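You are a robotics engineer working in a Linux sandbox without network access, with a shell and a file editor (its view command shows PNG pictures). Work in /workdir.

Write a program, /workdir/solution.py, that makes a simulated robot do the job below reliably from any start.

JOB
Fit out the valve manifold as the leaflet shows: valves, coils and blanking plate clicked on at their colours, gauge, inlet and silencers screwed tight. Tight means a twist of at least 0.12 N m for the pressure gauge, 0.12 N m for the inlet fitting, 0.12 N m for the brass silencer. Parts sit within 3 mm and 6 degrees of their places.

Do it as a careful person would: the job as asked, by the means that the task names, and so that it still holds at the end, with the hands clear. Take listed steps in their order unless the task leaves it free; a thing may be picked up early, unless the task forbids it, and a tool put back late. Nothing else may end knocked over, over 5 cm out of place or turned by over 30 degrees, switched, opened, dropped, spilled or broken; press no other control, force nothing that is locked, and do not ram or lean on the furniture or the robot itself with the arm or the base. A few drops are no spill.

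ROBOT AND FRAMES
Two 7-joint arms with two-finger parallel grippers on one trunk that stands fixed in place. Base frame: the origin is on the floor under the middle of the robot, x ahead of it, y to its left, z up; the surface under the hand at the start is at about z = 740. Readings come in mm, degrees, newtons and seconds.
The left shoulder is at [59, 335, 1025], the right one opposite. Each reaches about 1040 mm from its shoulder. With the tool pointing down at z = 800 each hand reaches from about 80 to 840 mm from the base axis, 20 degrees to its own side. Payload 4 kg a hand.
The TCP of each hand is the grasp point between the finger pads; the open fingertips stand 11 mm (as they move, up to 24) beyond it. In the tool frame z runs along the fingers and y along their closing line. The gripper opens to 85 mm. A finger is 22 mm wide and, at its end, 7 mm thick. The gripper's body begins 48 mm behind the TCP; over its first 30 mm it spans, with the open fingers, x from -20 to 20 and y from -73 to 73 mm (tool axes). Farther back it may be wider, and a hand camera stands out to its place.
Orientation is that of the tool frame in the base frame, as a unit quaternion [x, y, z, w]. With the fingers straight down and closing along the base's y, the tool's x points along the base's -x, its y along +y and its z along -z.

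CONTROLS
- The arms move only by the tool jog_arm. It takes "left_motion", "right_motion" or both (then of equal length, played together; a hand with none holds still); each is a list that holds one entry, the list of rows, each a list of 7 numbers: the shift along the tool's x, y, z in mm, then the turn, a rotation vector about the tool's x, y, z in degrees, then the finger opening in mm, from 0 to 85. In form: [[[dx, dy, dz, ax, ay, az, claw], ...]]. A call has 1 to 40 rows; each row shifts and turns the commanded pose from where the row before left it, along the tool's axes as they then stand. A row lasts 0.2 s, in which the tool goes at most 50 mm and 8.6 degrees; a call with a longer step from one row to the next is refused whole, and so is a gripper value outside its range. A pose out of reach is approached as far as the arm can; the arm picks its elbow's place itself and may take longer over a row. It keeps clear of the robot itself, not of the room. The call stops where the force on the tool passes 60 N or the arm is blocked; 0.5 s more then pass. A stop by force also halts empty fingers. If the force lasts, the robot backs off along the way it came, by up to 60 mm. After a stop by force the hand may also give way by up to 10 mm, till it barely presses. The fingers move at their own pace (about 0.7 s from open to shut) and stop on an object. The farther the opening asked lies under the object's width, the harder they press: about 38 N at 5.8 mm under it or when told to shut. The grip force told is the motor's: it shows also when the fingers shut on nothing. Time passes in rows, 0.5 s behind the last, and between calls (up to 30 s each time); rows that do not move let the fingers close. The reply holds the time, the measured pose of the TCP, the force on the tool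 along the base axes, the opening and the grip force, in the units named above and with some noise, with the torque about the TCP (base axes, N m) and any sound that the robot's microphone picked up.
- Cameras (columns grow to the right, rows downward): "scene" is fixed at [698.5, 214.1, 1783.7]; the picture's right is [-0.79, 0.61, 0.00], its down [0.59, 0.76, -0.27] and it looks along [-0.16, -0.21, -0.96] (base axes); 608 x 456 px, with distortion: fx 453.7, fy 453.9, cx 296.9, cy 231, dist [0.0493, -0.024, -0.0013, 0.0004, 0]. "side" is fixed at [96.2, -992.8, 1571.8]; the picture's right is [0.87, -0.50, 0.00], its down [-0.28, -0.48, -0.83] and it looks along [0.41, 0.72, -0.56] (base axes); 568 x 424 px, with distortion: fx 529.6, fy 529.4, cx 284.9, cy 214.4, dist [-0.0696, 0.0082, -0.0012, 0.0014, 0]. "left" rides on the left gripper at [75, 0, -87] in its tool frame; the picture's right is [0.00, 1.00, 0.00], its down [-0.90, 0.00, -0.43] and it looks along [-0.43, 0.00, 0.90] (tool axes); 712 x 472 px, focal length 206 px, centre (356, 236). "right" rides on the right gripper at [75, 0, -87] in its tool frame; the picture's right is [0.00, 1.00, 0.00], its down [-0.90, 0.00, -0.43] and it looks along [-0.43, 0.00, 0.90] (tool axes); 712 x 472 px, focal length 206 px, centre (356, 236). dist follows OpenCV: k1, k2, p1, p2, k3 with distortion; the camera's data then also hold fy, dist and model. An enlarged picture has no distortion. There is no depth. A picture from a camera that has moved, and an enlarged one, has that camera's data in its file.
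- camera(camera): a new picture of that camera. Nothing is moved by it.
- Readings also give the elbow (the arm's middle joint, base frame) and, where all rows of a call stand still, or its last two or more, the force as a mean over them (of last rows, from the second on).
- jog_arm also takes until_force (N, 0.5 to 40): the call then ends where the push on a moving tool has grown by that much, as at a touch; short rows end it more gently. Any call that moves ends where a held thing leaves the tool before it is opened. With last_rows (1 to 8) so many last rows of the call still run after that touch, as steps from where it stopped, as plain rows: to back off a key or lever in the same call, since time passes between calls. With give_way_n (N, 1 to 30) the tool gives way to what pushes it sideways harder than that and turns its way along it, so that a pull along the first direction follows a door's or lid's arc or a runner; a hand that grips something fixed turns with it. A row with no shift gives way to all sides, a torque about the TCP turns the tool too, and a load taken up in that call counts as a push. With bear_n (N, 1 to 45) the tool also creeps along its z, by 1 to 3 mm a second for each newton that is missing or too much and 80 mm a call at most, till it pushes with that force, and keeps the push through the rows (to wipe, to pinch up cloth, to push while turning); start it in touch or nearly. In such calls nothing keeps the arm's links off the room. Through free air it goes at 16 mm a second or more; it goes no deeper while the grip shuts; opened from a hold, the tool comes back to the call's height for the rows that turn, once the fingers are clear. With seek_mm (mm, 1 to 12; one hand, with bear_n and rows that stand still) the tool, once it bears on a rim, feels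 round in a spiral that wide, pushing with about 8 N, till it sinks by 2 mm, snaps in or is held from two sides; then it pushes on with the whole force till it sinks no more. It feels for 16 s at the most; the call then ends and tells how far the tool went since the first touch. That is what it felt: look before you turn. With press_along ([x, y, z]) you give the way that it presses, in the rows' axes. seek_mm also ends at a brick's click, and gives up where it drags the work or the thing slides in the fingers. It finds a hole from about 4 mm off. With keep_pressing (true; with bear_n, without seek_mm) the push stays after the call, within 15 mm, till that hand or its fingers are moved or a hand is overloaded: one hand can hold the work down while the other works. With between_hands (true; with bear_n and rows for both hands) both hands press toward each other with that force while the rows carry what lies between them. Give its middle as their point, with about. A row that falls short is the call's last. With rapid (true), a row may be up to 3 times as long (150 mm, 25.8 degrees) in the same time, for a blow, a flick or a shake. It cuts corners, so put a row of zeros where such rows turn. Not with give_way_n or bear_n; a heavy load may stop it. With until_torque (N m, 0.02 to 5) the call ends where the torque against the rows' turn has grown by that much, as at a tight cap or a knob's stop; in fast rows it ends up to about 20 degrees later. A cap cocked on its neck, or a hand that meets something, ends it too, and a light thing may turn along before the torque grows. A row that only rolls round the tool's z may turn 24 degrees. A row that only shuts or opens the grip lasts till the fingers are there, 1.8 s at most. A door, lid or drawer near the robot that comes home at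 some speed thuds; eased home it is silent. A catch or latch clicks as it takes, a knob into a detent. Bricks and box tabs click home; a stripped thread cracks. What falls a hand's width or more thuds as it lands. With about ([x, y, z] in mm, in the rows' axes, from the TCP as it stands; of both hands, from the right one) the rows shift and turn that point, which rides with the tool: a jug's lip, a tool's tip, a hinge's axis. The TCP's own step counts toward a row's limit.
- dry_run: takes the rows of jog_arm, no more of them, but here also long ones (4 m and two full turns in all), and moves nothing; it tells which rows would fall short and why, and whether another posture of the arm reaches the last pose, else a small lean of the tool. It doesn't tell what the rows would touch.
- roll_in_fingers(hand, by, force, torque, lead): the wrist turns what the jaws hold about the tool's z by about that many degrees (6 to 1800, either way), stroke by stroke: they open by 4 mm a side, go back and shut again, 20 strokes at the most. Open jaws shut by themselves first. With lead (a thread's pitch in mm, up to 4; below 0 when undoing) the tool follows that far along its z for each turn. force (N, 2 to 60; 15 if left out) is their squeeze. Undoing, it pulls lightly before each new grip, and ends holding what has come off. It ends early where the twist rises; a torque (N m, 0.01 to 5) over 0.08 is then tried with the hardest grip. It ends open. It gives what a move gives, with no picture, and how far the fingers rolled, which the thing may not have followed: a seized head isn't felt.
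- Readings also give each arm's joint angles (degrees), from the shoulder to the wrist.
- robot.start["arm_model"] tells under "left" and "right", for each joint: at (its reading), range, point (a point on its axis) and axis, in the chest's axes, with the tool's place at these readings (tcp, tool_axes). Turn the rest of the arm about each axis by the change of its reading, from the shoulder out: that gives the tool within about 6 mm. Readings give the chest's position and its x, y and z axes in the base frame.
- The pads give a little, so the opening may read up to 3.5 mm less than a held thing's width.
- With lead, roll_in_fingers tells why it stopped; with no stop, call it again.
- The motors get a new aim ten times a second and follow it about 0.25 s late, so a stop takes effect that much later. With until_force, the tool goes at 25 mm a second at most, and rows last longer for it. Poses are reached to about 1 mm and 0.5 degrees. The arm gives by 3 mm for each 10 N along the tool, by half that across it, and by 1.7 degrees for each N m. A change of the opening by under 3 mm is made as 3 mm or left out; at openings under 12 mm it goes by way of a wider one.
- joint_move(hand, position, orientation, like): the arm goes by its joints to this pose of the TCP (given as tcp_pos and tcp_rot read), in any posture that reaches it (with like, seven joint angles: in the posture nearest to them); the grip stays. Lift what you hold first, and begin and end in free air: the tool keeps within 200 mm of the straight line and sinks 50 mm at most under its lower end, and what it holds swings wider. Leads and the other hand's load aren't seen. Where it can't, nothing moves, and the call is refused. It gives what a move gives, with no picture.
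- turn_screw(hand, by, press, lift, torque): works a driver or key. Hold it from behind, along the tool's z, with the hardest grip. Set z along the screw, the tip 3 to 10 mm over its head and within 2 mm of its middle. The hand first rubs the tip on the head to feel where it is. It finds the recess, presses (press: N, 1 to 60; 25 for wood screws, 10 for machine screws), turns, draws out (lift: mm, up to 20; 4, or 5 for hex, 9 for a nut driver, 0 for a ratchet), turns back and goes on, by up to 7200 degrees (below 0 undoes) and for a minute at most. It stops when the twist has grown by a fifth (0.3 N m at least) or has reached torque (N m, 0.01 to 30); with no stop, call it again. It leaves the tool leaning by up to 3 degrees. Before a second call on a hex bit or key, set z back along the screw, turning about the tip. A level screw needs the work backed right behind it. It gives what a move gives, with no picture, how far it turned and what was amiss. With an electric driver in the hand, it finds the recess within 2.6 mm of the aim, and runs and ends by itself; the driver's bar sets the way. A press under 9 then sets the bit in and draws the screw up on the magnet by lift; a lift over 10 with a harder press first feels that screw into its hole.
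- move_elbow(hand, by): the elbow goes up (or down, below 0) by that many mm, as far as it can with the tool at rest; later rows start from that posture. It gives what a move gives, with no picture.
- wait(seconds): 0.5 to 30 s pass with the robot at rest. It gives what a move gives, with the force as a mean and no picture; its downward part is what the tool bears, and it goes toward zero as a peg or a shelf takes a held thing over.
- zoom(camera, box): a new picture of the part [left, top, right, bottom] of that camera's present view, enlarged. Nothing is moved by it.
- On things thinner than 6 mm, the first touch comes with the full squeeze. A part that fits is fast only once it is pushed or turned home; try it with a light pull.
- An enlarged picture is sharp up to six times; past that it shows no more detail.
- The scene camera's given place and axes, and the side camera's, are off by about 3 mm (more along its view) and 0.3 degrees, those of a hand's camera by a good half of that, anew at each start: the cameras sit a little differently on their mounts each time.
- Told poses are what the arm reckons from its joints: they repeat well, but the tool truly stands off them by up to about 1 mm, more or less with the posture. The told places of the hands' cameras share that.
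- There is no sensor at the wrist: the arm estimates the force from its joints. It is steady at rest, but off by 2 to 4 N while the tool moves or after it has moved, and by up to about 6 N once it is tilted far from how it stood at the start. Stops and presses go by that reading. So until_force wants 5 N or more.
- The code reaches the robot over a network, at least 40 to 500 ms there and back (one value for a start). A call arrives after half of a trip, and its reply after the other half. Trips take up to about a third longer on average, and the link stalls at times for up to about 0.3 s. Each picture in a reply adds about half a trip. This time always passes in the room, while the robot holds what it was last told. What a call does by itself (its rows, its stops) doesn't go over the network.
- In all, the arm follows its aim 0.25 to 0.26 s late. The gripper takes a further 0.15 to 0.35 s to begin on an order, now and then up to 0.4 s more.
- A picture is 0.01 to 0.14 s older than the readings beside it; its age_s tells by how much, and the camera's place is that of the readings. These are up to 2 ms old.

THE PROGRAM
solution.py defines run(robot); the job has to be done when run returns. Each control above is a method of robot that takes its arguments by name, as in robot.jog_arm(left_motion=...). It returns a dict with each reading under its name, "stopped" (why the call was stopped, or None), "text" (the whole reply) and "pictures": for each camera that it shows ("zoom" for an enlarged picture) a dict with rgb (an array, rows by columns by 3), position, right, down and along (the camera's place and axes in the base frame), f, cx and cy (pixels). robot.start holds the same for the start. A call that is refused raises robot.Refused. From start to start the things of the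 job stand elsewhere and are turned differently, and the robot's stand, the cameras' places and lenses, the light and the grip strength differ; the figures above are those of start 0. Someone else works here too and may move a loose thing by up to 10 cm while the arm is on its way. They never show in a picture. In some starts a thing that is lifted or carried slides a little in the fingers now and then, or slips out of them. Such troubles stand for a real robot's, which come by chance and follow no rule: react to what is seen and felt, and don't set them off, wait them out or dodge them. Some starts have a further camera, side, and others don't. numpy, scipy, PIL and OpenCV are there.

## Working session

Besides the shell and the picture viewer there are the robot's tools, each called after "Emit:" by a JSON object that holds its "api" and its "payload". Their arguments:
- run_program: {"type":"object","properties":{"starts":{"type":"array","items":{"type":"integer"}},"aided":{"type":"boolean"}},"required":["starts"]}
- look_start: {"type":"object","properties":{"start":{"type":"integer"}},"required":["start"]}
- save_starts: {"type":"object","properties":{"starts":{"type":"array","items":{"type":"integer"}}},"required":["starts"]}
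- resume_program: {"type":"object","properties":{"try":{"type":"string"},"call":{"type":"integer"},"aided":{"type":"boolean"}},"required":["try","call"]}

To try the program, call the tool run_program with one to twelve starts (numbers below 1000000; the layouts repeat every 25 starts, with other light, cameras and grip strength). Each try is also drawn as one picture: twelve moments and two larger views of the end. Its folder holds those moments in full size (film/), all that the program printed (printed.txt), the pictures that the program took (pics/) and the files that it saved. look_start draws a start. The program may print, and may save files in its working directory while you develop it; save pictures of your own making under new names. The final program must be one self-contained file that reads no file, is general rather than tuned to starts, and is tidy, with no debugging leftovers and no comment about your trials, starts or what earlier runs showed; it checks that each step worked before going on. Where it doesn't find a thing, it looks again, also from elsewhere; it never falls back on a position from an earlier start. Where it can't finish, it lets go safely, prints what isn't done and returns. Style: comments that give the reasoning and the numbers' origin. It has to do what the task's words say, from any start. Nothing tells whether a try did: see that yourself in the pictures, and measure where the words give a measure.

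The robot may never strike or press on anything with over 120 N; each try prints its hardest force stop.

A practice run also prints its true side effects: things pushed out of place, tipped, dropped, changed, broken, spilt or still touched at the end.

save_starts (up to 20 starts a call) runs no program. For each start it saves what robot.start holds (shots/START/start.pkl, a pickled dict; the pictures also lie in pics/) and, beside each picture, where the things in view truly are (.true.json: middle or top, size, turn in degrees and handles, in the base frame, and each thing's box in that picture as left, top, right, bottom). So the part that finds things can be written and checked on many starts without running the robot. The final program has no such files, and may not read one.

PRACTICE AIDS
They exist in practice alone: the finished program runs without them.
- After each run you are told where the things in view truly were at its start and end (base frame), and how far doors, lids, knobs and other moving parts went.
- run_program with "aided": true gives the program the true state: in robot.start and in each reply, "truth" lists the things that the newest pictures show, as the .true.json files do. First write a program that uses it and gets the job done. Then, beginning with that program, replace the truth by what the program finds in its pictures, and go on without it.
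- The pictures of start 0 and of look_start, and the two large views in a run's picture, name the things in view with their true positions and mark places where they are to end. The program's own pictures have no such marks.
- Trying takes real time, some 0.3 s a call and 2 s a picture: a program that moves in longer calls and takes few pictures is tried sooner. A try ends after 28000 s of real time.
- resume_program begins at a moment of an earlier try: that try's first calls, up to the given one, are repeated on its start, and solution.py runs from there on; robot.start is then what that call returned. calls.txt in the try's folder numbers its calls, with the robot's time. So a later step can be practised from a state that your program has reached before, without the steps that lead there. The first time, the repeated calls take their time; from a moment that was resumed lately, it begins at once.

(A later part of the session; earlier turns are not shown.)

Emit:
{"api": "run_program", "payload": {"starts": [1,2,3,4,5,7,8,9], "aided": true}}

```text
start 1: the program ran to its end; ended at 30 s after 31 calls; force stops 0; side effects: none; picture: runs/012_start1/film.png
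truly, at the start (base frame, mm): inlet fitting middle [460.0, 64.0, 751.0], turned -169.0 degrees; pressure gauge middle [576.0, 392.0, 759.0], turned -46.0 degrees; brass silencer middle [386.0, 270.0, 750.0], turned -101.0 degrees; brass silencer middle [462.0, 227.0, 750.0], turned -93.0 degrees; red valve middle [688.0, 29.0, 751.0], turned 95.0 degrees; yellow valve middle [708.0, -96.0, 769.0], turned -94.0 degrees; green valve middle [671.0, 143.0, 751.0], turned 87.0 degrees; blanking plate middle [687.0, -46.0, 748.0], turned -74.0 degrees; red coil middle [639.0, -226.0, 753.0], turned -40.0 degrees; yellow coil middle [569.0, -261.0, 753.0], turned 60.0 degrees; green coil middle [509.0, -309.0, 753.0], turned 48.0 degrees
truly, at the end (base frame, mm): inlet fitting middle [460.0, 64.0, 751.0], turned -169.0 degrees; pressure gauge middle [576.0, 392.0, 759.0], turned -46.0 degrees; brass silencer middle [386.0, 270.0, 750.0], turned -101.0 degrees; brass silencer middle [462.0, 227.0, 750.0], turned -93.0 degrees; red valve middle [688.0, 29.0, 751.0], turned 95.0 degrees; yellow valve middle [708.0, -96.0, 769.0], turned -94.0 degrees; green valve middle [671.0, 143.0, 751.0], turned 87.0 degrees; blanking plate middle [687.0, -46.0, 748.0], turned -74.0 degrees; red coil middle [639.0, -226.0, 753.0], turned -40.0 degrees; yellow coil middle [569.0, -261.0, 753.0], turned 60.0 degrees; green coil middle [509.0, -309.0, 753.0], turned 48.0 degrees; rod end middle [567.0, 565.0, 748.0], turned -90.0 degrees; rod end middle [637.0, 565.0, 748.0], turned -90.0 degrees; rod end middle [497.0, 565.0, 748.0], turned -90.0 degrees; blue cap middle [577.0, 640.0, 745.0], turned -90.0 degrees; blue cap middle [497.0, 640.0, 745.0], turned -90.0 degrees
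0.  -2.1] tau [ 0.16 -0.21 -0.06] w 85.3 0.0 q [-22.  16. -26. 121.  10.  45. 170.] None {}
7.9/8 right line | p [ 380.  -349.6  900.2] err [0.  0.4 0.2] [0.23 0.   0.23] F [ 2.3 -1.6  1.8] tau [ 0.26  0.32 -0.05] w 85.3 0.1 q [-57.  40. -82. 120.  46.  63. 132.] None {}
9.6/10 right line | p [ 508.7 -308.5  862.8] err [-0.3  0.5 -0.2] [0.23 0.11 0.11] F [-2.1 -1.   1.7] tau [ 0.17 -0.26  0.01] w 85.3 0.0 q [-36.  52. -68. 100.  52.  67. 132.] None {}
10.8/12 right line | p [ 568.9 -260.3  863. ] err [-0.1  0.7  0. ] [0.23 0.11 0.23] F [ 0.  -1.4  1.6] tau [ 0.35 -0.03  0.04] w 85.3 0.2 q [-25.  56. -65.  86.  52.  72. 132.] None {}
12.3/14 right line | p [ 607.8 -225.9  857.7] err [-0.42  0.1   0.13] [ 0.04 -0.04  0.23] F [ 0.3 -2.   1. ] tau [0.15 0.17 0.09] w 85.3 0.0 q [-22.  50. -60. 101.  71.  51. 111.] None {}
14.0/15 right line | p [677.1 -96.  873.9] err [-0.12  0.    0.33] [ 0.02 -0.04  0.11] F [ 0.3 -0.9  0.8] tau [ 0.12 -0.01  0.05] w 85.3 0.1 q [ -2.  58. -58.  76.  68.  63. 115.] None {}
15.2/17 right line | p [656.2 -45.6 852.5] err [-0.02  0.4  -0.07] [ 0.02 -0.04  0.11] F [ 2.  -2.5  1.9] tau [0.37 0.27 0.21] w 85.3 0.1 q [  4.  59. -56.  76.  69.  62. 109.] None {}
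18.0/19 right line | p [ 379.3 -349.4  950. ] err [-0.7  0.6  0. ] [ 0.11 -0.11  0.  ] F [ 0.1  0.5 -0.3] tau [-0.03  0.11  0.01] w 85.3 0.0 q [-62.  39. -91. 115.  42.  71. 135.] None {}
20.9/22 left line | p [657.3  29.5 855.2] err [ 0.08  0.5  -0.37] [-0.04 -0.04 -0.23] F [ 0.6  1.4 -3.6] tau [-0.23 -0.08 -0.04] w 85.3 0.1 q [ 25.  48. -13.  74.  29.  45. 129.] None {}
22.8/24 left line | p [459.5  63.6 861. ] err [-0.5 -0.4  0. ] [-0.23 -0.34  0.23] F [-0.3 -0.8 -1.8] tau [ 0.18 -0.03 -0.17] w 85.3 0.0 q [ 19.  37. -22.  95.  17.  52. 132.] None {}
24.6/26 left line | p [640.2 143.6 855.4] err [-0.02  0.6  -0.17] [-0.09  0.19  0.13] F [ 0.6  0.2 -2.1] tau [-0.13 -0.02 -0.06] w 85.3 0.1 q [ 13.  41. -14.  90.  29.  35. 136.] None {}
26.5/28 left line | p [461.6 226.5 860. ] err [-0.4 -0.5  0. ] [-0.11 -0.11 -0.23] F [ 1.  -1.  -1.9] tau [ 0.2   0.21 -0.06] w 85.3 0.0 q [ -3.  30. -24. 108.  17.  45. 149.] None {}
27.7/30 left line | p [385.6 270.  859.5] err [-0.4  0.  -0.5] [-0.11 -0.11 -0.23] F [ 0.4 -1.4 -2.8] tau [ 0.41 -0.09  0.05] w 85.3 0.1 q [-10.  22. -26. 123.  16.  38. 153.] None {}
29.8/31 left line | p [575.9 392.2 868.2] err [-0.1  0.2 -0.8] [ 0.    0.   -0.11] F [-0.1  0.1 -1.6] tau [-0.02  0.15  0.01] w 85.3 0.0 q [-26.  43. -33.  85.  25.  59. 167.] None {}

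start 2: the program ran to its end; ended at 42 s after 31 calls; force stops 0; side effects: none; picture: runs/012_start2/film.png
truly, at the start (base frame, mm): inlet fitting middle [663.0, 283.0, 751.0], turned 154.0 degrees; pressure gauge middle [635.0, 116.0, 759.0], turned -113.0 degrees; brass silencer middle [473.0, 167.0, 750.0], turned -178.0 degrees; brass silencer middle [518.0, 63.0, 750.0], turned 52.0 degrees; red valve middle [742.0, -99.0, 751.0], turned -102.0 degrees; yellow valve middle [694.0, -361.0, 751.0], turned 16.0 degrees; green valve middle [772.0, 4.0, 751.0], turned 54.0 degrees; blanking plate middle [732.0, -187.0, 748.0], turned 169.0 degrees; red coil middle [539.0, -311.0, 753.0], turned -113.0 degrees; yellow coil middle [413.0, -352.0, 753.0], turned 93.0 degrees; green coil middle [586.0, -542.0, 753.0], turned 151.0 degrees
truly, at the end (base frame, mm): inlet fitting middle [663.0, 283.0, 751.0], turned 154.0 degrees; pressure gauge middle [635.0, 116.0, 759.0], turned -113.0 degrees; brass silencer middle [473.0, 167.0, 750.0], turned -178.0 degrees; brass silencer middle [518.0, 63.0, 750.0], turned 52.0 degrees; red valve middle [742.0, -99.0, 751.0], turned -102.0 degrees; yellow valve middle [694.0, -361.0, 751.0], turned 16.0 degrees; green valve middle [772.0, 4.0, 751.0], turned 54.0 degrees; blanking plate middle [732.0, -187.0, 748.0], turned 169.0 degrees; red coil middle [539.0, -311.0, 753.0], turned -113.0 degrees; yellow coil middle [413.0, -352.0, 753.0], turned 93.0 degrees; green coil middle [586.0, -542.0, 753.0], turned 151.0 degrees; rod end middle [617.0, 465.0, 748.0], turned -90.0 degrees; rod end middle [687.0, 465.0, 748.0], turned -90.0 degrees; rod end middle [547.0, 465.0, 748.0], turned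 -90.0 degrees; blue cap middle [627.0, 540.0, 745.0], turned -90.0 degrees; blue cap middle [707.0, 540.0, 745.0], turned -90.0 degrees
.5] tau [-0.02 -0.07  0.11] w 85.2 0.1 q [-16.  15. -19. 121.   7.  45. 173.] None {}
10.2/9 right line | p [ 379.7 -349.8  899.8] err [-0.3  0.2 -0.2] [0.   0.11 0.  ] F [-1.1 -0.1  2.6] tau [-0.02 -0.33 -0.02] w 85.2 0.1 q [-58.  43. -85. 120.  48.  65. 130.] None {}
13.1/11 right line | p [ 586.3 -540.9  862.8] err [ 0.3  1.1 -0.2] [0.   0.11 0.  ] F [-1.   0.5  2.1] tau [ 0.03 -0.01  0.13] w 85.2 0.1 q [-51.  64. -71.  74.  59.  81. 165.] None {}
15.5/14 right line | p [ 662.7 -359.5  855.2] err [-0.52  1.5  -0.37] [ 0.11 -0.04 -0.02] F [-2.6 -2.3  0.5] tau [ 0.33 -0.44  0.3 ] w 85.2 0.2 q [-38.  59. -69.  91.  74.  57. 131.] None {}
18.3/17 right line | p [ 412.1 -351.3  863.5] err [-0.9  0.7  0.5] [ 0.   -0.34 -0.11] F [-0.1 -0.6  1.8] tau [0.02 0.03 0.28] w 85.2 0.1 q [-52.  49. -79. 118.  56.  64. 126.] None {}
20.4/19 right line | p [ 538.9 -309.6  862.6] err [-0.1  1.4 -0.4] [-0.11  0.11 -0.11] F [-0.1 -2.8  1.4] tau [ 0.39 -0.09  0.01] w 85.2 0.0 q [-35.  57. -72.  94.  56.  73. 132.] None {}
23.2/21 right line | p [ 700.7 -185.1  853.2] err [-0.52  1.9   0.63] [ 0.11 -0.15 -0.02] F [-2.4 -1.2 -0.9] tau [-0.06 -0.24  0.27] w 85.2 0.1 q [-14.  61. -63.  79.  73.  61. 121.] None {}
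25.3/23 right line | p [710.4 -97.7 855.8] err [-0.82  1.3   0.23] [ 0.13 -0.15  0.09] F [-1.1 -0.6  0.8] tau [ 0.13 -0.06  0.06] w 85.2 0.0 q [ -2.  64. -62.  69.  73.  66. 118.] None {}
28.6/26 right line | p [ 379.4 -349.5  949.7] err [-0.6  0.5 -0.3] [ 0.   -0.23 -0.11] F [-1.8 -1.8  1.3] tau [ 0.05 -0.34  0.14] w 85.2 0.0 q [-62.  42. -94. 115.  44.  74. 131.] None {}
31.7/29 left line | p [740.9   4.5 855.1] err [-0.32  0.5  -0.47] [-0.23  0.08  0.04] F [ 0.4 -1.9 -0.7] tau [0.27 0.01 0.21] w 85.2 0.1 q [ 26.  60.  -9.  48.  21.  57. 141.] None {}
34.4/31 left line | p [517.5  63.5 859.9] err [-0.5  0.5 -0.1] [ 0.   -0.23  0.  ] F [ 1.2 -0.4  1.3] tau [0.09 0.17 0.04] w 85.2 0.1 q [ 21.  41. -16.  84.  13.  56. 140.] None {}
36.5/34 left line | p [603.9 116.1 863.9] err [-0.32  0.1   0.33] [0.25 0.08 0.07] F [ 3.  -0.8 -1. ] tau [0.12 0.24 0.16] w 85.2 0.0 q [ 22.  37.  -6.  94.  23.  33. 136.] None {}
38.8/36 left line | p [472.7 168.  860. ] err [-0.3  1.   0. ] [ 0.   -0.11  0.11] F [ 1.3 -1.6 -1.6] tau [ 0.23  0.11 -0.04] w 85.2 0.1 q [ 10.  32. -16. 102.  12.  47. 148.] None {}
41.4/38 left line | p [632.5 283.5 855.4] err [ 0.28  0.5  -0.17] [ 0.13 -0.17  0.09] F [ 2.9 -1.   0.6] tau [0.12 0.41 0.06] w 85.2 0.0 q [ -3.  36. -13.  99.  21.  27. 156.] None {}

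start 3: the program ran to its end; ended at 36 s after 31 calls; force stops 0; side effects: none; picture: runs/012_start3/film.png
truly, at the start (base frame, mm): inlet fitting middle [491.0, 39.0, 751.0], turned -90.0 degrees; pressure gauge middle [700.0, 316.0, 759.0], turned 137.0 degrees; brass silencer middle [416.0, 231.0, 750.0], turned 1.0 degrees; brass silencer middle [564.0, 212.0, 750.0], turned -27.0 degrees; red valve middle [716.0, 35.0, 751.0], turned -19.0 degrees; yellow valve middle [765.0, -145.0, 751.0], turned 97.0 degrees; green valve middle [757.0, 197.0, 751.0], turned -52.0 degrees; blanking plate middle [760.0, -56.0, 748.0], turned -66.0 degrees; red coil middle [526.0, -114.0, 753.0], turned -135.0 degrees; yellow coil middle [434.0, -207.0, 753.0], turned -135.0 degrees; green coil middle [680.0, -341.0, 753.0], turned -32.0 degrees
truly, at the end (base frame, mm): inlet fitting middle [491.0, 39.0, 751.0], turned -90.0 degrees; pressure gauge middle [700.0, 316.0, 759.0], turned 137.0 degrees; brass silencer middle [416.0, 231.0, 750.0], turned 1.0 degrees; brass silencer middle [564.0, 212.0, 750.0], turned -27.0 degrees; red valve middle [716.0, 35.0, 751.0], turned -19.0 degrees; yellow valve middle [765.0, -145.0, 751.0], turned 97.0 degrees; green valve middle [757.0, 197.0, 751.0], turned -52.0 degrees; blanking plate middle [760.0, -56.0, 748.0], turned -66.0 degrees; red coil middle [526.0, -114.0, 753.0], turned -135.0 degrees; yellow coil middle [434.0, -207.0, 753.0], turned -135.0 degrees; green coil middle [680.0, -341.0, 753.0], turned -32.0 degrees; rod end middle [687.0, 565.0, 748.0], turned -90.0 degrees; rod end middle [617.0, 565.0, 748.0], turned -90.0 degrees; rod end middle [547.0, 565.0, 748.0], turned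 -90.0 degrees; blue cap middle [707.0, 640.0, 745.0], turned -90.0 degrees; blue cap middle [627.0, 640.0, 745.0], turned -90.0 degrees
] F [0.2 0.9 0.5] tau [-0.02 -0.02  0.17] w 85.2 0.1 q [-46.  25. -60. 121.  28.  50. 149.] None {}
8.3/8 right line | p [ 380.2 -349.8  899.8] err [ 0.2  0.2 -0.2] [0.11 0.   0.11] F [-0.2 -1.4  2.3] tau [ 0.29 -0.25  0.15] w 85.2 0.0 q [-44.  22. -52. 120.  23.  48. 158.] None {}
10.6/11 right line | p [ 649.6 -340.4  856.8] err [ 0.38  0.6  -0.77] [-0.23 -0.04  0.04] F [-0.1 -1.1  1.8] tau [0.01 0.22 0.11] w 85.2 0.1 q [-24.  43. -36.  95.  44.  35. 146.] None {}
12.8/13 right line | p [ 433.8 -206.3  863.6] err [-0.2  0.7  0.6] [ 0.   -0.23 -0.23] F [ 0.4 -2.4  1.5] tau [ 0.26 -0.11  0.29] w 85.2 0.0 q [-13.  33. -44. 111.  31.  48. 132.] None {}
15.1/16 right line | p [ 734.3 -144.5  855.3] err [ 0.08  0.5  -0.27] [ 0.11 -0.04 -0.02] F [ 0.5 -0.9  1.2] tau [-0.21  0.15  0.09] w 85.2 0.1 q [  3.  55. -34.  68.  45.  51. 135.] None {}
17.0/18 right line | p [ 526.2 -113.4  863.5] err [0.2 0.6 0.5] [ 0.23 -0.23  0.  ] F [ 1.1 -3.4  0.8] tau [0.49 0.18 0.22] w 85.2 0.1 q [  2.  45. -41.  87.  32.  60. 129.] None {}
18.9/20 right line | p [729.7 -55.1 853. ] err [0.48 0.9  0.43] [-0.09  0.08  0.13] F [ 0.5 -1.   2.5] tau [0.15 0.12 0.09] w 85.2 0.0 q [ 13.  58. -32.  59.  45.  56. 131.] None {}
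22.7/25 right line | p [ 380.8 -349.5  949.7] err [ 0.8  0.5 -0.3] [-0.23  0.11 -0.11] F [-1.  -1.4  1.8] tau [ 0.13 -0.33  0.3 ] w 85.2 0.1 q [-48.  16. -54. 115.  15.  57. 167.] None {}
25.6/27 left line | p [685.8  35.3 855.4] err [ 0.58  0.3  -0.17] [-0.25  0.3  -0.07] F [0.1 0.1 0.2] tau [0.07 0.08 0.04] w 85.2 0.1 q [ 13.  56. -37.  67.  51.  56. 121.] None {}
27.5/29 left line | p [491.4  39.4 860.6] err [ 0.4  0.4 -0.4] [-0.23 -0.11 -0.11] F [-0.7  0.  -1. ] tau [ 0.15 -0.16  0.1 ] w 85.2 0.1 q [  9.  48. -46.  85.  37.  63. 117.] None {}
30.0/32 left line | p [726.6 197.6 855.9] err [0.38 0.6  0.33] [ 0.   -0.15  0.  ] F [ 0.8  0.1 -0.2] tau [ 0.02 -0.14 -0.02] w 85.2 0.1 q [ -6.  54. -40.  74.  51.  50. 135.] None {}
31.8/34 left line | p [564.3 212.2 860.1] err [0.3 0.2 0.1] [ 0.   -0.11  0.11] F [ 0.   0.1 -1.9] tau [0.22 0.05 0.1 ] w 85.2 0.1 q [-13.  48. -48.  86.  38.  63. 137.] None {}
33.7/37 left line | p [415.6 231.  859.6] err [-0.4  0.  -0.4] [-0.11  0.    0.  ] F [ 0.4  0.6 -0.5] tau [-0.09  0.05  0.03] w 85.2 0.0 q [-21.  34. -52. 115.  36.  48. 128.] None {}
35.8/39 left line | p [669.6 316.6 863.3] err [ 0.38  0.6  -0.27] [ 0.09  0.19 -0.13] F [ 0.2  0.6 -0.9] tau [-0.02  0.02  0.14] w 85.2 0.0 q [-24.  47. -43.  90.  51.  42. 140.] None {}

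start 4: the program ran to its end; ended at 38 s after 31 calls; force stops 0; side effects: none; picture: runs/012_start4/film.png
truly, at the start (base frame, mm): inlet fitting middle [694.0, 184.0, 751.0], turned 28.0 degrees; pressure gauge middle [632.0, 260.0, 766.0], turned -90.0 degrees; brass silencer middle [468.0, 231.0, 750.0], turned -58.0 degrees; brass silencer middle [372.0, 123.0, 750.0], turned -170.0 degrees; red valve middle [753.0, -50.0, 751.0], turned 45.0 degrees; yellow valve middle [727.0, -252.0, 751.0], turned -175.0 degrees; green valve middle [729.0, 76.0, 769.0], turned -98.0 degrees; blanking plate middle [764.0, -166.0, 748.0], turned -136.0 degrees; red coil middle [654.0, -315.0, 753.0], turned 17.0 degrees; yellow coil middle [451.0, -245.0, 753.0], turned -84.0 degrees; green coil middle [416.0, -332.0, 753.0], turned 127.0 degrees; rod end middle [547.0, 515.0, 748.0], turned -90.0 degrees; rod end middle [617.0, 515.0, 748.0], turned -90.0 degrees
truly, at the end (base frame, mm): inlet fitting middle [694.0, 184.0, 751.0], turned 28.0 degrees; pressure gauge middle [632.0, 260.0, 766.0], turned -90.0 degrees; brass silencer middle [468.0, 231.0, 750.0], turned -58.0 degrees; brass silencer middle [372.0, 123.0, 750.0], turned -170.0 degrees; red valve middle [753.0, -50.0, 751.0], turned 45.0 degrees; yellow valve middle [727.0, -252.0, 751.0], turned -175.0 degrees; green valve middle [729.0, 76.0, 769.0], turned -98.0 degrees; blanking plate middle [764.0, -166.0, 748.0], turned -136.0 degrees; red coil middle [654.0, -315.0, 753.0], turned 17.0 degrees; yellow coil middle [451.0, -245.0, 753.0], turned -84.0 degrees; green coil middle [416.0, -332.0, 753.0], turned 127.0 degrees; rod end middle [617.0, 515.0, 748.0],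 turned -90.0 degrees; rod end middle [547.0, 515.0, 748.0], turned -90.0 degrees; rod end middle [687.0, 515.0, 748.0], turned -90.0 degrees; blue cap middle [627.0, 590.0, 745.0], turned -90.0 degrees; blue cap middle [547.0, 590.0, 745.0], turned -90.0 degrees
 0.9] tau [-0.26 -0.22  0.02] w 85.2 0.1 q [-30.  17. -37. 121.  15.  45. 164.] None {}
8.4/8 right line | p [ 379.6 -349.9  900.1] err [-0.4  0.1  0.1] [0.11 0.11 0.11] F [0.5 0.6 2.1] tau [-0.01 -0.03 -0.08] w 85.2 0.1 q [-55.  32. -72. 120.  38.  56. 142.] None {}
9.9/10 right line | p [ 415.9 -331.5  862.7] err [-0.1  0.5 -0.3] [0.11 0.23 0.11] F [-1.2  0.5  0.4] tau [ 0.04 -0.26  0.  ] w 85.2 0.1 q [-44.  38. -64. 117.  44.  53. 135.] None {}
12.0/12 right line | p [ 623.4 -314.3  857.2] err [ 0.18  0.7  -0.37] [0.   0.19 0.  ] F [-0.7  1.2 -1. ] tau [-0.05 -0.1  -0.2 ] w 85.2 0.1 q [-30.  46. -52. 100.  62.  42. 128.] None {}
13.8/15 right line | p [ 695.9 -251.3  855.9] err [-0.32  0.7   0.33] [0.   0.19 0.  ] F [ 0.4  0.5 -0.9] tau [-0.09  0.09 -0.15] w 85.2 0.2 q [-18.  54. -51.  83.  61.  51. 130.] None {}
16.2/17 right line | p [ 450.9 -245.3  863.3] err [-0.1 -0.3  0.3] [0.11 0.11 0.23] F [-0.4  1.9 -0.3] tau [-0.12 -0.1  -0.12] w 85.2 0.1 q [-27.  42. -61. 109.  44.  57. 125.] None {}
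19.4/20 right line | p [ 732.6 -165.1  852.9] err [-0.62  0.9   0.33] [ 0.11 -0.04 -0.02] F [ 0.5  0.8 -0.5] tau [-0.02  0.01 -0.19] w 85.2 0.0 q [ -6.  59. -49.  70.  60.  56. 129.] None {}
21.9/22 right line | p [722.4 -50.  856.6] err [0.18 0.   1.03] [ 0.11 -0.04 -0.02] F [-0.2  0.7  0.3] tau [-0.06 -0.09 -0.16] w 85.2 0.0 q [  8.  62. -48.  60.  60.  62. 124.] None {}
25.1/25 right line | p [ 379.4 -350.   950.1] err [-0.6  0.   0.1] [-0.11  0.11 -0.23] F [ 0.5  0.9 -0.7] tau [-0.05  0.16 -0.04] w 85.2 0.0 q [-62.  29. -80. 115.  32.  64. 147.] None {}
28.1/27 left line | p [698.5  76.2 873.5] err [ 0.28  0.2  -0.07] [-0.11  0.08  0.02] F [-0.5  2.2  0.4] tau [-0.35  0.01 -0.05] w 85.2 0.2 q [ 15.  50. -22.  69.  35.  50. 134.] None {}
30.8/30 left line | p [371.5 123.5 860.6] err [-0.5  0.5  0.6] [ 0.   -0.11  0.  ] F [0.2 0.6 0.9] tau [-0.07  0.05 -0.04] w 85.2 0.2 q [ 10.  28. -32. 115.  22.  43. 125.] None {}
33.5/32 left line | p [663.  185.1 855.5] err [-0.22  1.1  -0.07] [0.04 0.19 0.23] F [-2.5  0.   0.7] tau [ 0.03 -0.33 -0.03] w 85.2 0.2 q [  3.  43. -22.  88.  35.  37. 137.] None {}
35.6/34 left line | p [467.4 231.1 860.4] err [-0.6  0.1  0.4] [ 0.   -0.11 -0.11] F [-1.5  2.4  1.5] tau [-0.36 -0.28 -0.01] w 85.2 0.1 q [ -9.  33. -33. 107.  24.  47. 144.] None {}
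37.5/36 left line | p [601.4 259.8 870.5] err [ 0.18 -0.2  -0.07] [-0.07 -0.15  0.25] F [-2.7 -0.3 -0.2] tau [ 0.08 -0.34 -0.05] w 85.2 0.0 q [ -7.  34. -24. 103.  35.  30. 141.] None {}

start 5: the program ran to its end; ended at 33 s after 31 calls; force stops 0; side effects: none; picture: runs/012_start5/film.png
truly, at the start (base frame, mm): inlet fitting middle [520.0, 17.0, 751.0], turned -118.0 degrees; pressure gauge middle [702.0, 257.0, 759.0], turned 114.0 degrees; brass silencer middle [493.0, 265.0, 750.0], turned 44.0 degrees; brass silencer middle [537.0, 195.0, 750.0], turned 106.0 degrees; red valve middle [750.0, -3.0, 751.0], turned -160.0 degrees; yellow valve middle [733.0, -125.0, 751.0], turned -1.0 degrees; green valve middle [749.0, 103.0, 751.0], turned -140.0 degrees; blanking plate middle [746.0, -59.0, 748.0], turned -92.0 degrees; red coil middle [727.0, -264.0, 753.0], turned 18.0 degrees; yellow coil middle [503.0, -73.0, 753.0], turned -173.0 degrees; green coil middle [526.0, -262.0, 753.0], turned -71.0 degrees
truly, at the end (base frame, mm): inlet fitting middle [520.0, 17.0, 751.0], turned -118.0 degrees; pressure gauge middle [702.0, 257.0, 759.0], turned 114.0 degrees; brass silencer middle [493.0, 265.0, 750.0], turned 44.0 degrees; brass silencer middle [537.0, 195.0, 750.0], turned 106.0 degrees; red valve middle [750.0, -3.0, 751.0], turned -160.0 degrees; yellow valve middle [733.0, -125.0, 751.0], turned -1.0 degrees; green valve middle [749.0, 103.0, 751.0], turned -140.0 degrees; blanking plate middle [746.0, -59.0, 748.0], turned -92.0 degrees; red coil middle [727.0, -264.0, 753.0], turned 18.0 degrees; yellow coil middle [503.0, -73.0, 753.0], turned -173.0 degrees; green coil middle [526.0, -262.0, 753.0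], turned -71.0 degrees; rod end middle [547.0, 565.0, 748.0], turned -90.0 degrees; rod end middle [617.0, 565.0, 748.0], turned -90.0 degrees; rod end middle [687.0, 565.0, 748.0], turned -90.0 degrees; blue cap middle [547.0, 640.0, 745.0], turned -90.0 degrees; blue cap middle [627.0, 640.0, 745.0], turned -90.0 degrees
[-1.2 -0.8  0.1] tau [ 0.1  -0.05 -0.06] w 85.2 0.0 q [-22.  16. -26. 121.   9.  45. 170.] None {}
8.4/9 right line | p [ 379.8 -349.9  900. ] err [-0.2  0.1  0. ] [-0.23  0.   -0.11] F [ 1.2  0.4 -0.1] tau [-0.15  0.43  0.25] w 85.2 0.0 q [-45.  22. -53. 120.  23.  48. 159.] None {}
10.9/12 right line | p [ 696.3 -263.2  857.5] err [ 0.08  0.8  -0.07] [-0.15  0.08 -0.21] F [ 0.9 -0.2 -1.9] tau [-0.07  0.21  0.19] w 85.2 0.1 q [-13.  48. -36.  84.  45.  42. 141.] None {}
12.7/14 right line | p [ 526.5 -261.9  863.3] err [0.5 0.1 0.3] [ 0.   -0.11  0.  ] F [ 0.9 -1.  -0.4] tau [0.11 0.29 0.06] w 85.2 0.1 q [-18.  41. -43.  96.  33.  56. 144.] None {}
14.8/17 right line | p [ 703.2 -124.4  855.9] err [0.98 0.6  0.33] [0.04 0.19 0.23] F [-1.8  0.6 -1. ] tau [-0.3  -0.12 -0.08] w 85.2 0.0 q [  4.  52. -33.  74.  46.  49. 130.] None {}
16.7/19 right line | p [502.8 -73.  863. ] err [-0.2  0.   0. ] [-0.23 -0.46 -0.11] F [ 1.   0.  -0.5] tau [-0.05  0.19  0.01] w 85.2 0.0 q [  7.  45. -41.  88.  32.  60. 124.] None {}
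18.7/21 right line | p [715.8 -58.2 852.4] err [ 0.58  0.8  -0.17] [ 0.21  0.19 -0.15] F [ 0.4 -1.7 -1.8] tau [0.03 0.02 0.06] w 85.2 0.0 q [ 12.  56. -32.  63.  45.  54. 129.] None {}
20.0/24 right line | p [719.1  -2.1 855.6] err [-0.12  0.9   0.03] [ 0.21  0.08 -0.15] F [-0.4 -1.3 -0.4] tau [ 0.03 -0.01  0.17] w 85.2 0.0 q [ 19.  60. -32.  54.  45.  60. 128.] None {}
23.1/27 right line | p [ 380.  -349.   949.8] err [ 0.   1.  -0.2] [ 0.11 -0.23 -0.23] F [ 0.6  1.2 -0.3] tau [-0.18  0.14 -0.03] w 85.2 0.0 q [-49.  16. -55. 115.  16.  56. 166.] None {}
25.5/29 left line | p [519.3  16.3 860.3] err [-0.7 -0.7 -0.7] [0.   0.11 0.  ] F [0.7 0.8 0.9] tau [-0.03  0.25 -0.18] w 85.2 0.0 q [ 23.  45. -21.  77.  17.  61. 134.] None {}
27.4/32 left line | p [718.  103.9 855. ] err [-0.22  0.9  -0.57] [-0.21  0.19  0.15] F [-0.3  1.1  0.5] tau [0.06 0.05 0.03] w 85.2 0.1 q [ 15.  51. -16.  68.  28.  46. 140.] None {}
29.4/34 left line | p [536.6 195.6 859.5] err [-0.4  0.6 -0.5] [0.11 0.11 0.  ] F [ 0.1 -0.4  0.9] tau [ 0.01  0.03 -0.13] w 85.2 0.0 q [  1.  39. -24.  91.  18.  54. 149.] None {}
31.1/36 left line | p [671.6 257.7 863.1] err [ 0.38  0.7  -0.47] [-0.04 -0.04 -0.23] F [-0.5  1.1 -0.4] tau [-0.03 -0.07 -0.14] w 85.2 0.1 q [ -3.  41. -18.  89.  26.  34. 151.] None {}
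32.9/39 left line | p [492.6 265.  860. ] err [-0.4  0.   0. ] [-0.23  0.    0.11] F [ 0.1 -0.4  0.7] tau [0.19 0.19 0.02] w 85.2 0.0 q [ -8.  33. -24. 103.  18.  48. 155.] None {}

start 7: the program ran to its end; ended at 32 s after 31 calls; force stops 0; side effects: none; picture: runs/012_start7/film.png
truly, at the start (base frame, mm): inlet fitting middle [526.0, -165.0, 751.0], turned -7.0 degrees; pressure gauge middle [618.0, 243.0, 759.0], turned -146.0 degrees; brass silencer middle [465.0, 137.0, 750.0], turned -27.0 degrees; brass silencer middle [578.0, 89.0, 750.0], turned -115.0 degrees; red valve middle [700.0, -50.0, 751.0], turned 142.0 degrees; yellow valve middle [778.0, -230.0, 751.0], turned 9.0 degrees; green valve middle [709.0, 111.0, 751.0], turned 120.0 degrees; blanking plate middle [757.0, -135.0, 748.0], turned 74.0 degrees; red coil middle [685.0, -352.0, 753.0], turned 77.0 degrees; yellow coil middle [512.0, -253.0, 753.0], turned -77.0 degrees; green coil middle [681.0, -401.0, 753.0], turned 17.0 degrees
truly, at the end (base frame, mm): inlet fitting middle [526.0, -165.0, 751.0], turned -7.0 degrees; pressure gauge middle [618.0, 243.0, 759.0], turned -146.0 degrees; brass silencer middle [465.0, 137.0, 750.0], turned -27.0 degrees; brass silencer middle [578.0, 89.0, 750.0], turned -115.0 degrees; red valve middle [700.0, -50.0, 751.0], turned 142.0 degrees; yellow valve middle [778.0, -230.0, 751.0], turned 9.0 degrees; green valve middle [709.0, 111.0, 751.0], turned 120.0 degrees; blanking plate middle [757.0, -135.0, 748.0], turned 74.0 degrees; red coil middle [685.0, -352.0, 753.0], turned 77.0 degrees; yellow coil middle [512.0, -253.0, 753.0], turned -77.0 degrees; green coil middle [681.0, -401.0, 753.0], turned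 17.0 degrees; rod end middle [617.0, 465.0, 748.0], turned -90.0 degrees; rod end middle [547.0, 465.0, 748.0], turned -90.0 degrees; rod end middle [687.0, 465.0, 748.0], turned -90.0 degrees; blue cap middle [627.0, 540.0, 745.0], turned -90.0 degrees; blue cap middle [547.0, 540.0, 745.0], turned -90.0 degrees
7 -1.5  0.4] tau [0.42 0.04 0.05] w 85.2 0.1 q [-24.  16. -29. 121.  11.  45. 168.] None {}
8.4/9 right line | p [ 379.5 -349.7  900. ] err [-0.5  0.3  0. ] [ 0.   -0.11  0.11] F [0.  2.3 0.1] tau [-0.21 -0.08 -0.08] w 85.2 0.0 q [-58.  42. -84. 120.  48.  64. 130.] None {}
10.7/12 right line | p [ 650.9 -400.3  857.6] err [0.68 0.7  0.03] [0.   0.19 0.  ] F [-1.7  1.5  0.9] tau [-0.01 -0.13 -0.08] w 85.2 0.1 q [-44.  58. -68.  93.  71.  54. 137.] None {}
12.0/14 right line | p [ 654.8 -351.6  858.1] err [0.58 0.4  0.53] [0.   0.08 0.  ] F [ 0.4 -0.6  0.2] tau [0.21 0.06 0.12] w 85.2 0.1 q [-38.  57. -67.  93.  72.  55. 130.] None {}
13.8/16 right line | p [ 512.2 -252.7  863. ] err [0.2 0.3 0. ] [ 0.11 -0.11  0.11] F [-1.9  0.2  1. ] tau [ 0.22 -0.4  -0.31] w 85.2 0.0 q [-29.  54. -71.  98.  55.  70. 124.] None {}
15.9/18 right line | p [ 747.4 -229.5  855.7] err [0.18 0.5  0.13] [-0.04  0.08 -0.23] F [-2.2  0.3  1.5] tau [ 0.3  -0.22 -0.02] w 85.2 0.1 q [-16.  64. -63.  69.  70.  63. 132.] None {}
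18.0/20 right line | p [ 525.4 -165.3  861.1] err [-0.6 -0.3  0.1] [ 0.23 -0.23 -0.11] F [-0.8  0.7  1.3] tau [-0.09 -0.2  -0.09] w 85.2 0.0 q [-16.  56. -68.  91.  54.  72. 118.] None {}
19.9/23 right line | p [ 726.4 -135.2  852.2] err [ 0.18 -0.2  -0.37] [ 0.21  0.19 -0.15] F [-1.   0.8  2.3] tau [ 0.01 -0.01 -0.05] w 85.2 0.0 q [ -6.  64. -61.  68.  71.  64. 123.] None {}
21.4/25 right line | p [669.1 -51.1 855.4] err [-0.12 -1.1  -0.17] [ 0.21  0.08 -0.15] F [ 0.  -0.2  1.1] tau [ 0.12 -0.01 -0.05] w 85.2 0.0 q [  3.  61. -60.  73.  72.  66. 111.] None {}
24.1/28 right line | p [ 380.2 -350.4  949.8] err [ 0.2 -0.4 -0.2] [-0.23 -0.34 -0.11] F [0.5 1.2 0.5] tau [ 0.12 -0.12  0.03] w 85.2 0.0 q [-62.  42. -94. 115.  44.  74. 132.] None {}
26.3/31 left line | p [577.5  88.7 859.3] err [-0.5 -0.3 -0.7] [-0.23  0.11  0.11] F [ 0.2 -0.3 -0.4] tau [ 0.27  0.   -0.08] w 85.2 0.0 q [ 13.  48. -23.  74.  19.  63. 142.] None {}
27.8/32 left line | p [678.3 110.2 855.7] err [ 0.08 -0.8   0.13] [ 0.21  0.3  -0.15] F [-1.9 -1.  -0.3] tau [ 0.14 -0.33 -0.06] w 85.2 0.0 q [ 15.  46. -15.  78.  29.  41. 137.] None {}
29.7/35 left line | p [464.8 136.8 860.2] err [-0.2 -0.2  0.2] [ 0.11 -0.11  0.  ] F [ 0.2 -1.   1.6] tau [0.22 0.   0.04] w 85.2 0.0 q [  9.  34. -24. 101.  18.  48. 139.] None {}
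31.5/37 left line | p [587.3 243.8 863.9] err [0.08 0.8  0.33] [ 0.11  0.19 -0.02] F [ 0.9 -2.  -0.3] tau [0.4  0.04 0.12] w 85.2 0.0 q [ -0.  32. -17. 106.  30.  27. 142.] None {}

start 8: the program ran to its end; ended at 39 s after 31 calls; force stops 0; side effects: none; picture: runs/012_start8/film.png
truly, at the start (base frame, mm): inlet fitting middle [711.0, 14.0, 751.0], turned -104.0 degrees; pressure gauge middle [665.0, 262.0, 759.0], turned 67.0 degrees; brass silencer middle [373.0, 162.0, 750.0], turned 110.0 degrees; brass silencer middle [518.0, 206.0, 750.0], turned -96.0 degrees; red valve middle [729.0, -101.0, 751.0], turned -49.0 degrees; yellow valve middle [694.0, -208.0, 751.0], turned 172.0 degrees; green valve middle [716.0, 117.0, 751.0], turned -108.0 degrees; blanking plate middle [702.0, -64.0, 748.0], turned 116.0 degrees; red coil middle [471.0, -286.0, 753.0], turned 21.0 degrees; yellow coil middle [448.0, -94.0, 753.0], turned -54.0 degrees; green coil middle [435.0, -378.0, 753.0], turned 178.0 degrees; leaflet middle [886.0, -20.0, 873.0], turned -90.0 degrees
truly, at the end (base frame, mm): inlet fitting middle [711.0, 14.0, 751.0], turned -104.0 degrees; pressure gauge middle [665.0, 262.0, 759.0], turned 67.0 degrees; brass silencer middle [373.0, 162.0, 750.0], turned 110.0 degrees; brass silencer middle [518.0, 206.0, 750.0], turned -96.0 degrees; red valve middle [729.0, -101.0, 751.0], turned -49.0 degrees; yellow valve middle [694.0, -208.0, 751.0], turned 172.0 degrees; green valve middle [716.0, 117.0, 751.0], turned -108.0 degrees; blanking plate middle [702.0, -64.0, 748.0], turned 116.0 degrees; red coil middle [471.0, -286.0, 753.0], turned 21.0 degrees; yellow coil middle [448.0, -94.0, 753.0], turned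 -54.0 degrees; green coil middle [435.0, -378.0, 753.0], turned 178.0 degrees; rod end middle [637.0, 565.0, 748.0], turned -90.0 degrees; rod end middle [567.0, 565.0, 748.0], turned -90.0 degrees; rod end middle [497.0, 565.0, 748.0], turned -90.0 degrees; leaflet middle [886.0, -20.0, 873.0], turned -90.0 degrees; blue cap middle [657.0, 640.0, 745.0], turned -90.0 degrees
] tau [-0.25  0.07  0.  ] w 85.2 0.0 q [-30.  18. -37. 121.  15.  46. 164.] None {}
9.6/9 right line | p [ 380.2 -349.5  900.1] err [0.2 0.5 0.1] [ 0.34 -0.34  0.11] F [ 0.3  2.8 -1.6] tau [-0.15 -0.21  0.08] w 85.2 0.0 q [-52.  27. -64. 121.  32.  52. 148.] None {}
11.4/11 right line | p [ 435.2 -378.3  863. ] err [ 0.2 -0.3  0. ] [-0.11  0.23  0.11] F [-2.6  1.5 -2.1] tau [ 0.07 -0.44  0.12] w 85.2 0.0 q [-46.  37. -56. 113.  39.  52. 148.] None {}
13.4/13 right line | p [ 470.9 -285.6  863. ] err [-0.1  0.4  0. ] [0.   0.23 0.11] F [-2.6  1.  -1.1] tau [ 0.05 -0.51 -0.12] w 85.2 0.0 q [-29.  40. -54. 107.  39.  54. 137.] None {}
15.8/16 right line | p [ 663.4 -207.3  856. ] err [0.18 0.7  0.43] [ 0.   -0.04  0.  ] F [-0.2  3.2 -2.2] tau [-0.26 -0.15 -0.32] w 85.2 0.0 q [-10.  48. -42.  89.  55.  44. 126.] None {}
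17.9/18 right line | p [ 698.  -100.2  855.6] err [-0.22  0.8   0.03] [ 0.   -0.04  0.  ] F [ 0.9  1.8 -1.9] tau [-0.09 -0.13 -0.04] w 85.2 0.1 q [  4.  54. -40.  73.  54.  53. 124.] None {}
20.4/20 right line | p [447.6 -93.2 862.6] err [-0.4  0.8 -0.4] [ 0.23  0.   -0.23] F [-0.1  2.3 -1.7] tau [-0.05 -0.05  0.15] w 85.2 0.2 q [  0.  43. -51.  99.  39.  58. 115.] None {}
23.0/23 right line | p [670.9 -63.  852.8] err [-0.32  1.    0.23] [ 0.23  0.08 -0.04] F [ 1.3  1.  -1.2] tau [-0.06 -0.1  -0.01] w 85.2 0.1 q [  8.  53. -39.  75.  54.  53. 118.] None {}
26.2/25 right line | p [ 379.3 -348.9  950.1] err [-0.7  1.1  0.1] [ 0.   -0.57 -0.23] F [ 1.   0.5 -0.9] tau [-0.09  0.18  0.  ] w 85.2 0.1 q [-58.  22. -71. 116.  24.  59. 156.] None {}
29.2/28 left line | p [680.   13.5 855.3] err [-0.22 -0.5  -0.27] [ 0.13 -0.04  0.09] F [-1.3  1.  -1.2] tau [-0.2  -0.23 -0.07] w 85.2 0.1 q [ 22.  53. -21.  67.  36.  50. 127.] None {}
31.3/30 left line | p [685.3 117.3 855.7] err [0.08 0.3  0.13] [ 0.11 -0.04 -0.02] F [-1.2  0.2 -1.2] tau [ 0.02 -0.28  0.  ] w 85.2 0.1 q [ 10.  48. -23.  78.  37.  43. 133.] None {}
34.3/33 left line | p [373.1 162.  860. ] err [0.1 0.  0. ] [ 0.   -0.23  0.11] F [ 1.2  0.6 -0.1] tau [-0.14  0.13 -0.03] w 85.2 0.0 q [  2.  26. -34. 118.  22.  41. 129.] None {}
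36.4/34 left line | p [518.3 205.9 860.2] err [ 0.3 -0.1  0.2] [ 0.   -0.11  0.11] F [-0.1  1.1 -0.7] tau [-0.09 -0.17 -0.13] w 85.2 0.0 q [ -5.  38. -32.  96.  24.  53. 144.] None {}
38.4/37 left line | p [633.4 262.1 863.5] err [-0.82  0.1  -0.07] [0.02 0.19 0.11] F [-0.4  1.9 -0.7] tau [-0.39 -0.15 -0.16] w 85.2 0.0 q [ -8.  38. -25.  97.  36.  32. 143.] None {}

start 9: the program ran to its end; ended at 41 s after 31 calls; force stops 0; side effects: none; picture: runs/012_start9/film.png
truly, at the start (base frame, mm): inlet fitting middle [741.0, 79.0, 751.0], turned 173.0 degrees; pressure gauge middle [741.0, 199.0, 759.0], turned 76.0 degrees; brass silencer middle [569.0, 272.0, 750.0], turned -164.0 degrees; brass silencer middle [500.0, -3.0, 750.0], turned -173.0 degrees; red valve middle [754.0, -107.0, 751.0], turned -29.0 degrees; yellow valve middle [762.0, -339.0, 751.0], turned 39.0 degrees; green valve middle [773.0, -55.0, 751.0], turned -173.0 degrees; blanking plate middle [724.0, -171.0, 748.0], turned 109.0 degrees; red coil middle [655.0, -376.0, 753.0], turned -112.0 degrees; yellow coil middle [574.0, -384.0, 753.0], turned 152.0 degrees; green coil middle [502.0, -382.0, 753.0], turned -82.0 degrees
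truly, at the end (base frame, mm): inlet fitting middle [741.0, 79.0, 751.0], turned 173.0 degrees; pressure gauge middle [741.0, 199.0, 759.0], turned 76.0 degrees; brass silencer middle [569.0, 272.0, 750.0], turned -164.0 degrees; brass silencer middle [500.0, -3.0, 750.0], turned -173.0 degrees; red valve middle [754.0, -107.0, 751.0], turned -29.0 degrees; yellow valve middle [762.0, -339.0, 751.0], turned 39.0 degrees; green valve middle [773.0, -55.0, 751.0], turned -173.0 degrees; blanking plate middle [724.0, -171.0, 748.0], turned 109.0 degrees; red coil middle [655.0, -376.0, 753.0], turned -112.0 degrees; yellow coil middle [574.0, -384.0, 753.0], turned 152.0 degrees; green coil middle [502.0, -382.0, 753.0], turned -82.0 degrees; rod end middle [547.0, 465.0, 748.0], turned -90.0 degrees; rod end middle [617.0, 465.0, 748.0], turned -90.0 degrees; rod end middle [687.0, 465.0, 748.0], turned -90.0 degrees; blue cap middle [547.0, 540.0, 745.0], turned -90.0 degrees; blue cap middle [627.0, 540.0, 745.0], turned -90.0 degrees
  -0.2 -0.1] tau [0.24 0.25 0.05] w 85.2 0.1 q [-14.  14. -17. 122.   6.  44. 174.] None {}
10.5/11 right line | p [ 379.7 -349.6  899.6] err [-0.3  0.4 -0.4] [ 0.23 -0.23  0.11] F [ 0.1 -0.1  1.6] tau [ 0.03 -0.1   0.05] w 85.2 0.1 q [-50.  26. -62. 121.  30.  51. 150.] None {}
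13.1/13 right line | p [ 574.4 -383.2  862.3] err [ 0.4  0.8 -0.7] [-0.11  0.11  0.11] F [-0.2  0.6  2.1] tau [-0.23 -0.08  0.04] w 85.2 0.1 q [-33.  49. -50.  86.  40.  64. 155.] None {}
15.1/16 right line | p [ 502.6 -381.8  863. ] err [0.6 0.2 0. ] [ 0.   -0.23  0.11] F [1.7 3.3 1.8] tau [-0.55  0.15  0.  ] w 85.2 0.1 q [-39.  42. -52. 101.  39.  57. 152.] None {}
17.2/18 right line | p [ 624.8 -374.7  857.2] err [ 0.58  1.3  -0.37] [-0.25  0.08 -0.07] F [0.6 1.6 0.5] tau [-0.36  0.09 -0.04] w 85.2 0.3 q [-34.  44. -45.  99.  52.  36. 143.] None {}
19.4/20 right line | p [ 732.  -337.5  855.9] err [0.78 1.5  0.33] [-0.36  0.08 -0.05] F [2.  0.9 2.8] tau [-0.26  0.23 -0.13] w 85.2 0.0 q [-23.  54. -45.  76.  50.  48. 148.] None {}
21.8/23 right line | p [ 693.4 -170.   853.3] err [0.18 1.   0.73] [-0.25 -0.15 -0.07] F [3.1 0.8 1. ] tau [-0.04  0.37 -0.03] w 85.2 0.0 q [ -5.  52. -41.  80.  54.  48. 127.] None {}
23.8/26 right line | p [ 722.9 -105.7  856.1] err [-0.32  1.3   0.53] [-0.11 -0.04  0.02] F [1.  0.7 0.7] tau [-0.18  0.04 -0.05] w 85.2 0.1 q [  4.  57. -40.  67.  52.  55. 128.] None {}
25.7/28 right line | p [741.9 -53.8 855.7] err [-0.32  1.2   0.13] [-0.13 -0.04 -0.09] F [1.5 3.7 0. ] tau [-0.68  0.14 -0.2 ] w 85.2 0.1 q [ 11.  61. -40.  55.  52.  60. 130.] None {}
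28.6/31 right line | p [499.5  -1.9 860.1] err [-0.5  1.1  0.1] [ 0.   -0.23  0.11] F [ 2.5 -0.2  1.1] tau [-0.03  0.26  0.03] w 85.2 0.0 q [ 13.  51. -47.  79.  39.  66. 115.] None {}
31.8/34 right line | p [ 380.3 -350.   949.5] err [ 0.3  0.  -0.5] [-0.23 -0.34  0.11] F [2.5 2.  0.2] tau [-0.4   0.29 -0.06] w 85.2 0.0 q [-59.  23. -71. 115.  25.  59. 156.] None {}
34.8/37 left line | p [709.8  78.8 856. ] err [-0.42 -0.2   0.43] [ 0.07 -0.15 -0.25] F [-1.3 -0.5  0.6] tau [0.04 0.11 0.06] w 85.2 0.1 q [ 22.  50.  -6.  68.  18.  45. 144.] None {}
37.8/39 left line | p [710.  199.2 863.3] err [-0.22  0.2  -0.27] [-0.02 -0.04 -0.11] F [-0.4 -1.5  0.8] tau [0.22 0.09 0.12] w 85.2 0.1 q [  8.  45. -10.  78.  19.  39. 153.] None {}
40.2/42 left line | p [569.3 271.7 859.8] err [ 0.3 -0.3 -0.2] [ 0.11 -0.23 -0.11] F [ 1.2 -0.6  0.7] tau [0.08 0.45 0.06] w 85.2 0.1 q [ -3.  39. -16.  88.  12.  54. 164.] None {}
```

```bash
cd /workdir && cat > dev/data.py <<'E'
import pickle,glob
def logs():
    out={}
    for d in ['runs/011_start0']+sorted(glob.glob('/workdir/runs/012_start*')):
        out[int(d.split('start')[1])]=pickle.load(open(('/workdir/'+d if d[0]!='/' else d)+'/log.pkl','rb'))
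    return out
E
python -c "
import sys; sys.path.insert(0,'dev')
from data import logs
import numpy as np,cv2
L=logs()
for k,v in L[1].items(): print(k,v['rgb'].shape,round(v['f'],1),v['cx'],v['cy'])
print(L[1]['survey_left']['all'][0], L[1]['survey_left'].keys())
ims=[np.hstack([L[s]['survey_left']['rgb'],L[s]['survey_right']['rgb']]) for s in (1,2,8)]
cv2.imwrite('v/a.png',np.vstack(ims)[...,::-1])
"
```

```text
survey_left (472, 712, 3) 367.3 356.0 420.1
survey_right (472, 712, 3) 367.3 356.0 420.1
fingers_left (472, 712, 3) 612.2 356.0 47.6
fingers_right (472, 712, 3) 612.2 356.0 47.6
part0_green coil (472, 712, 3) 825.5 360.0 304.0
part1_yellow coil (472, 712, 3) 825.5 360.0 304.0
part2_red coil (472, 712, 3) 825.5 360.0 328.0
part3_yellow valve (472, 712, 3) 825.5 356.0 328.0
part4_blanking plate (472, 712, 3) 825.5 360.0 328.0
part5_red valve (472, 712, 3) 825.5 360.0 328.0
part6_inlet fitting (472, 712, 3) 825.5 360.0 304.0
part7_green valve (472, 712, 3) 825.5 360.0 328.0
part8_brass silencer (472, 712, 3) 825.5 356.0 304.0
part9_brass silencer (472, 712, 3) 825.5 360.0 304.0
part10_pressure gauge (472, 712, 3) 825.5 360.0 304.0
{'name': 'inlet fitting', 'centre': [460.0, 64.0, 751.0], 'size': [22.0, 25.0, 33.0], 'yaw': -169.0, 'tilt': 90, 'foot_top_z': [740.0, 762.0]} dict_keys(['position', 'right', 'down', 'along', 'f', 'cx', 'cy', 'age_s', 'rgb', 'T', 'side', 'w', 'all'])
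```

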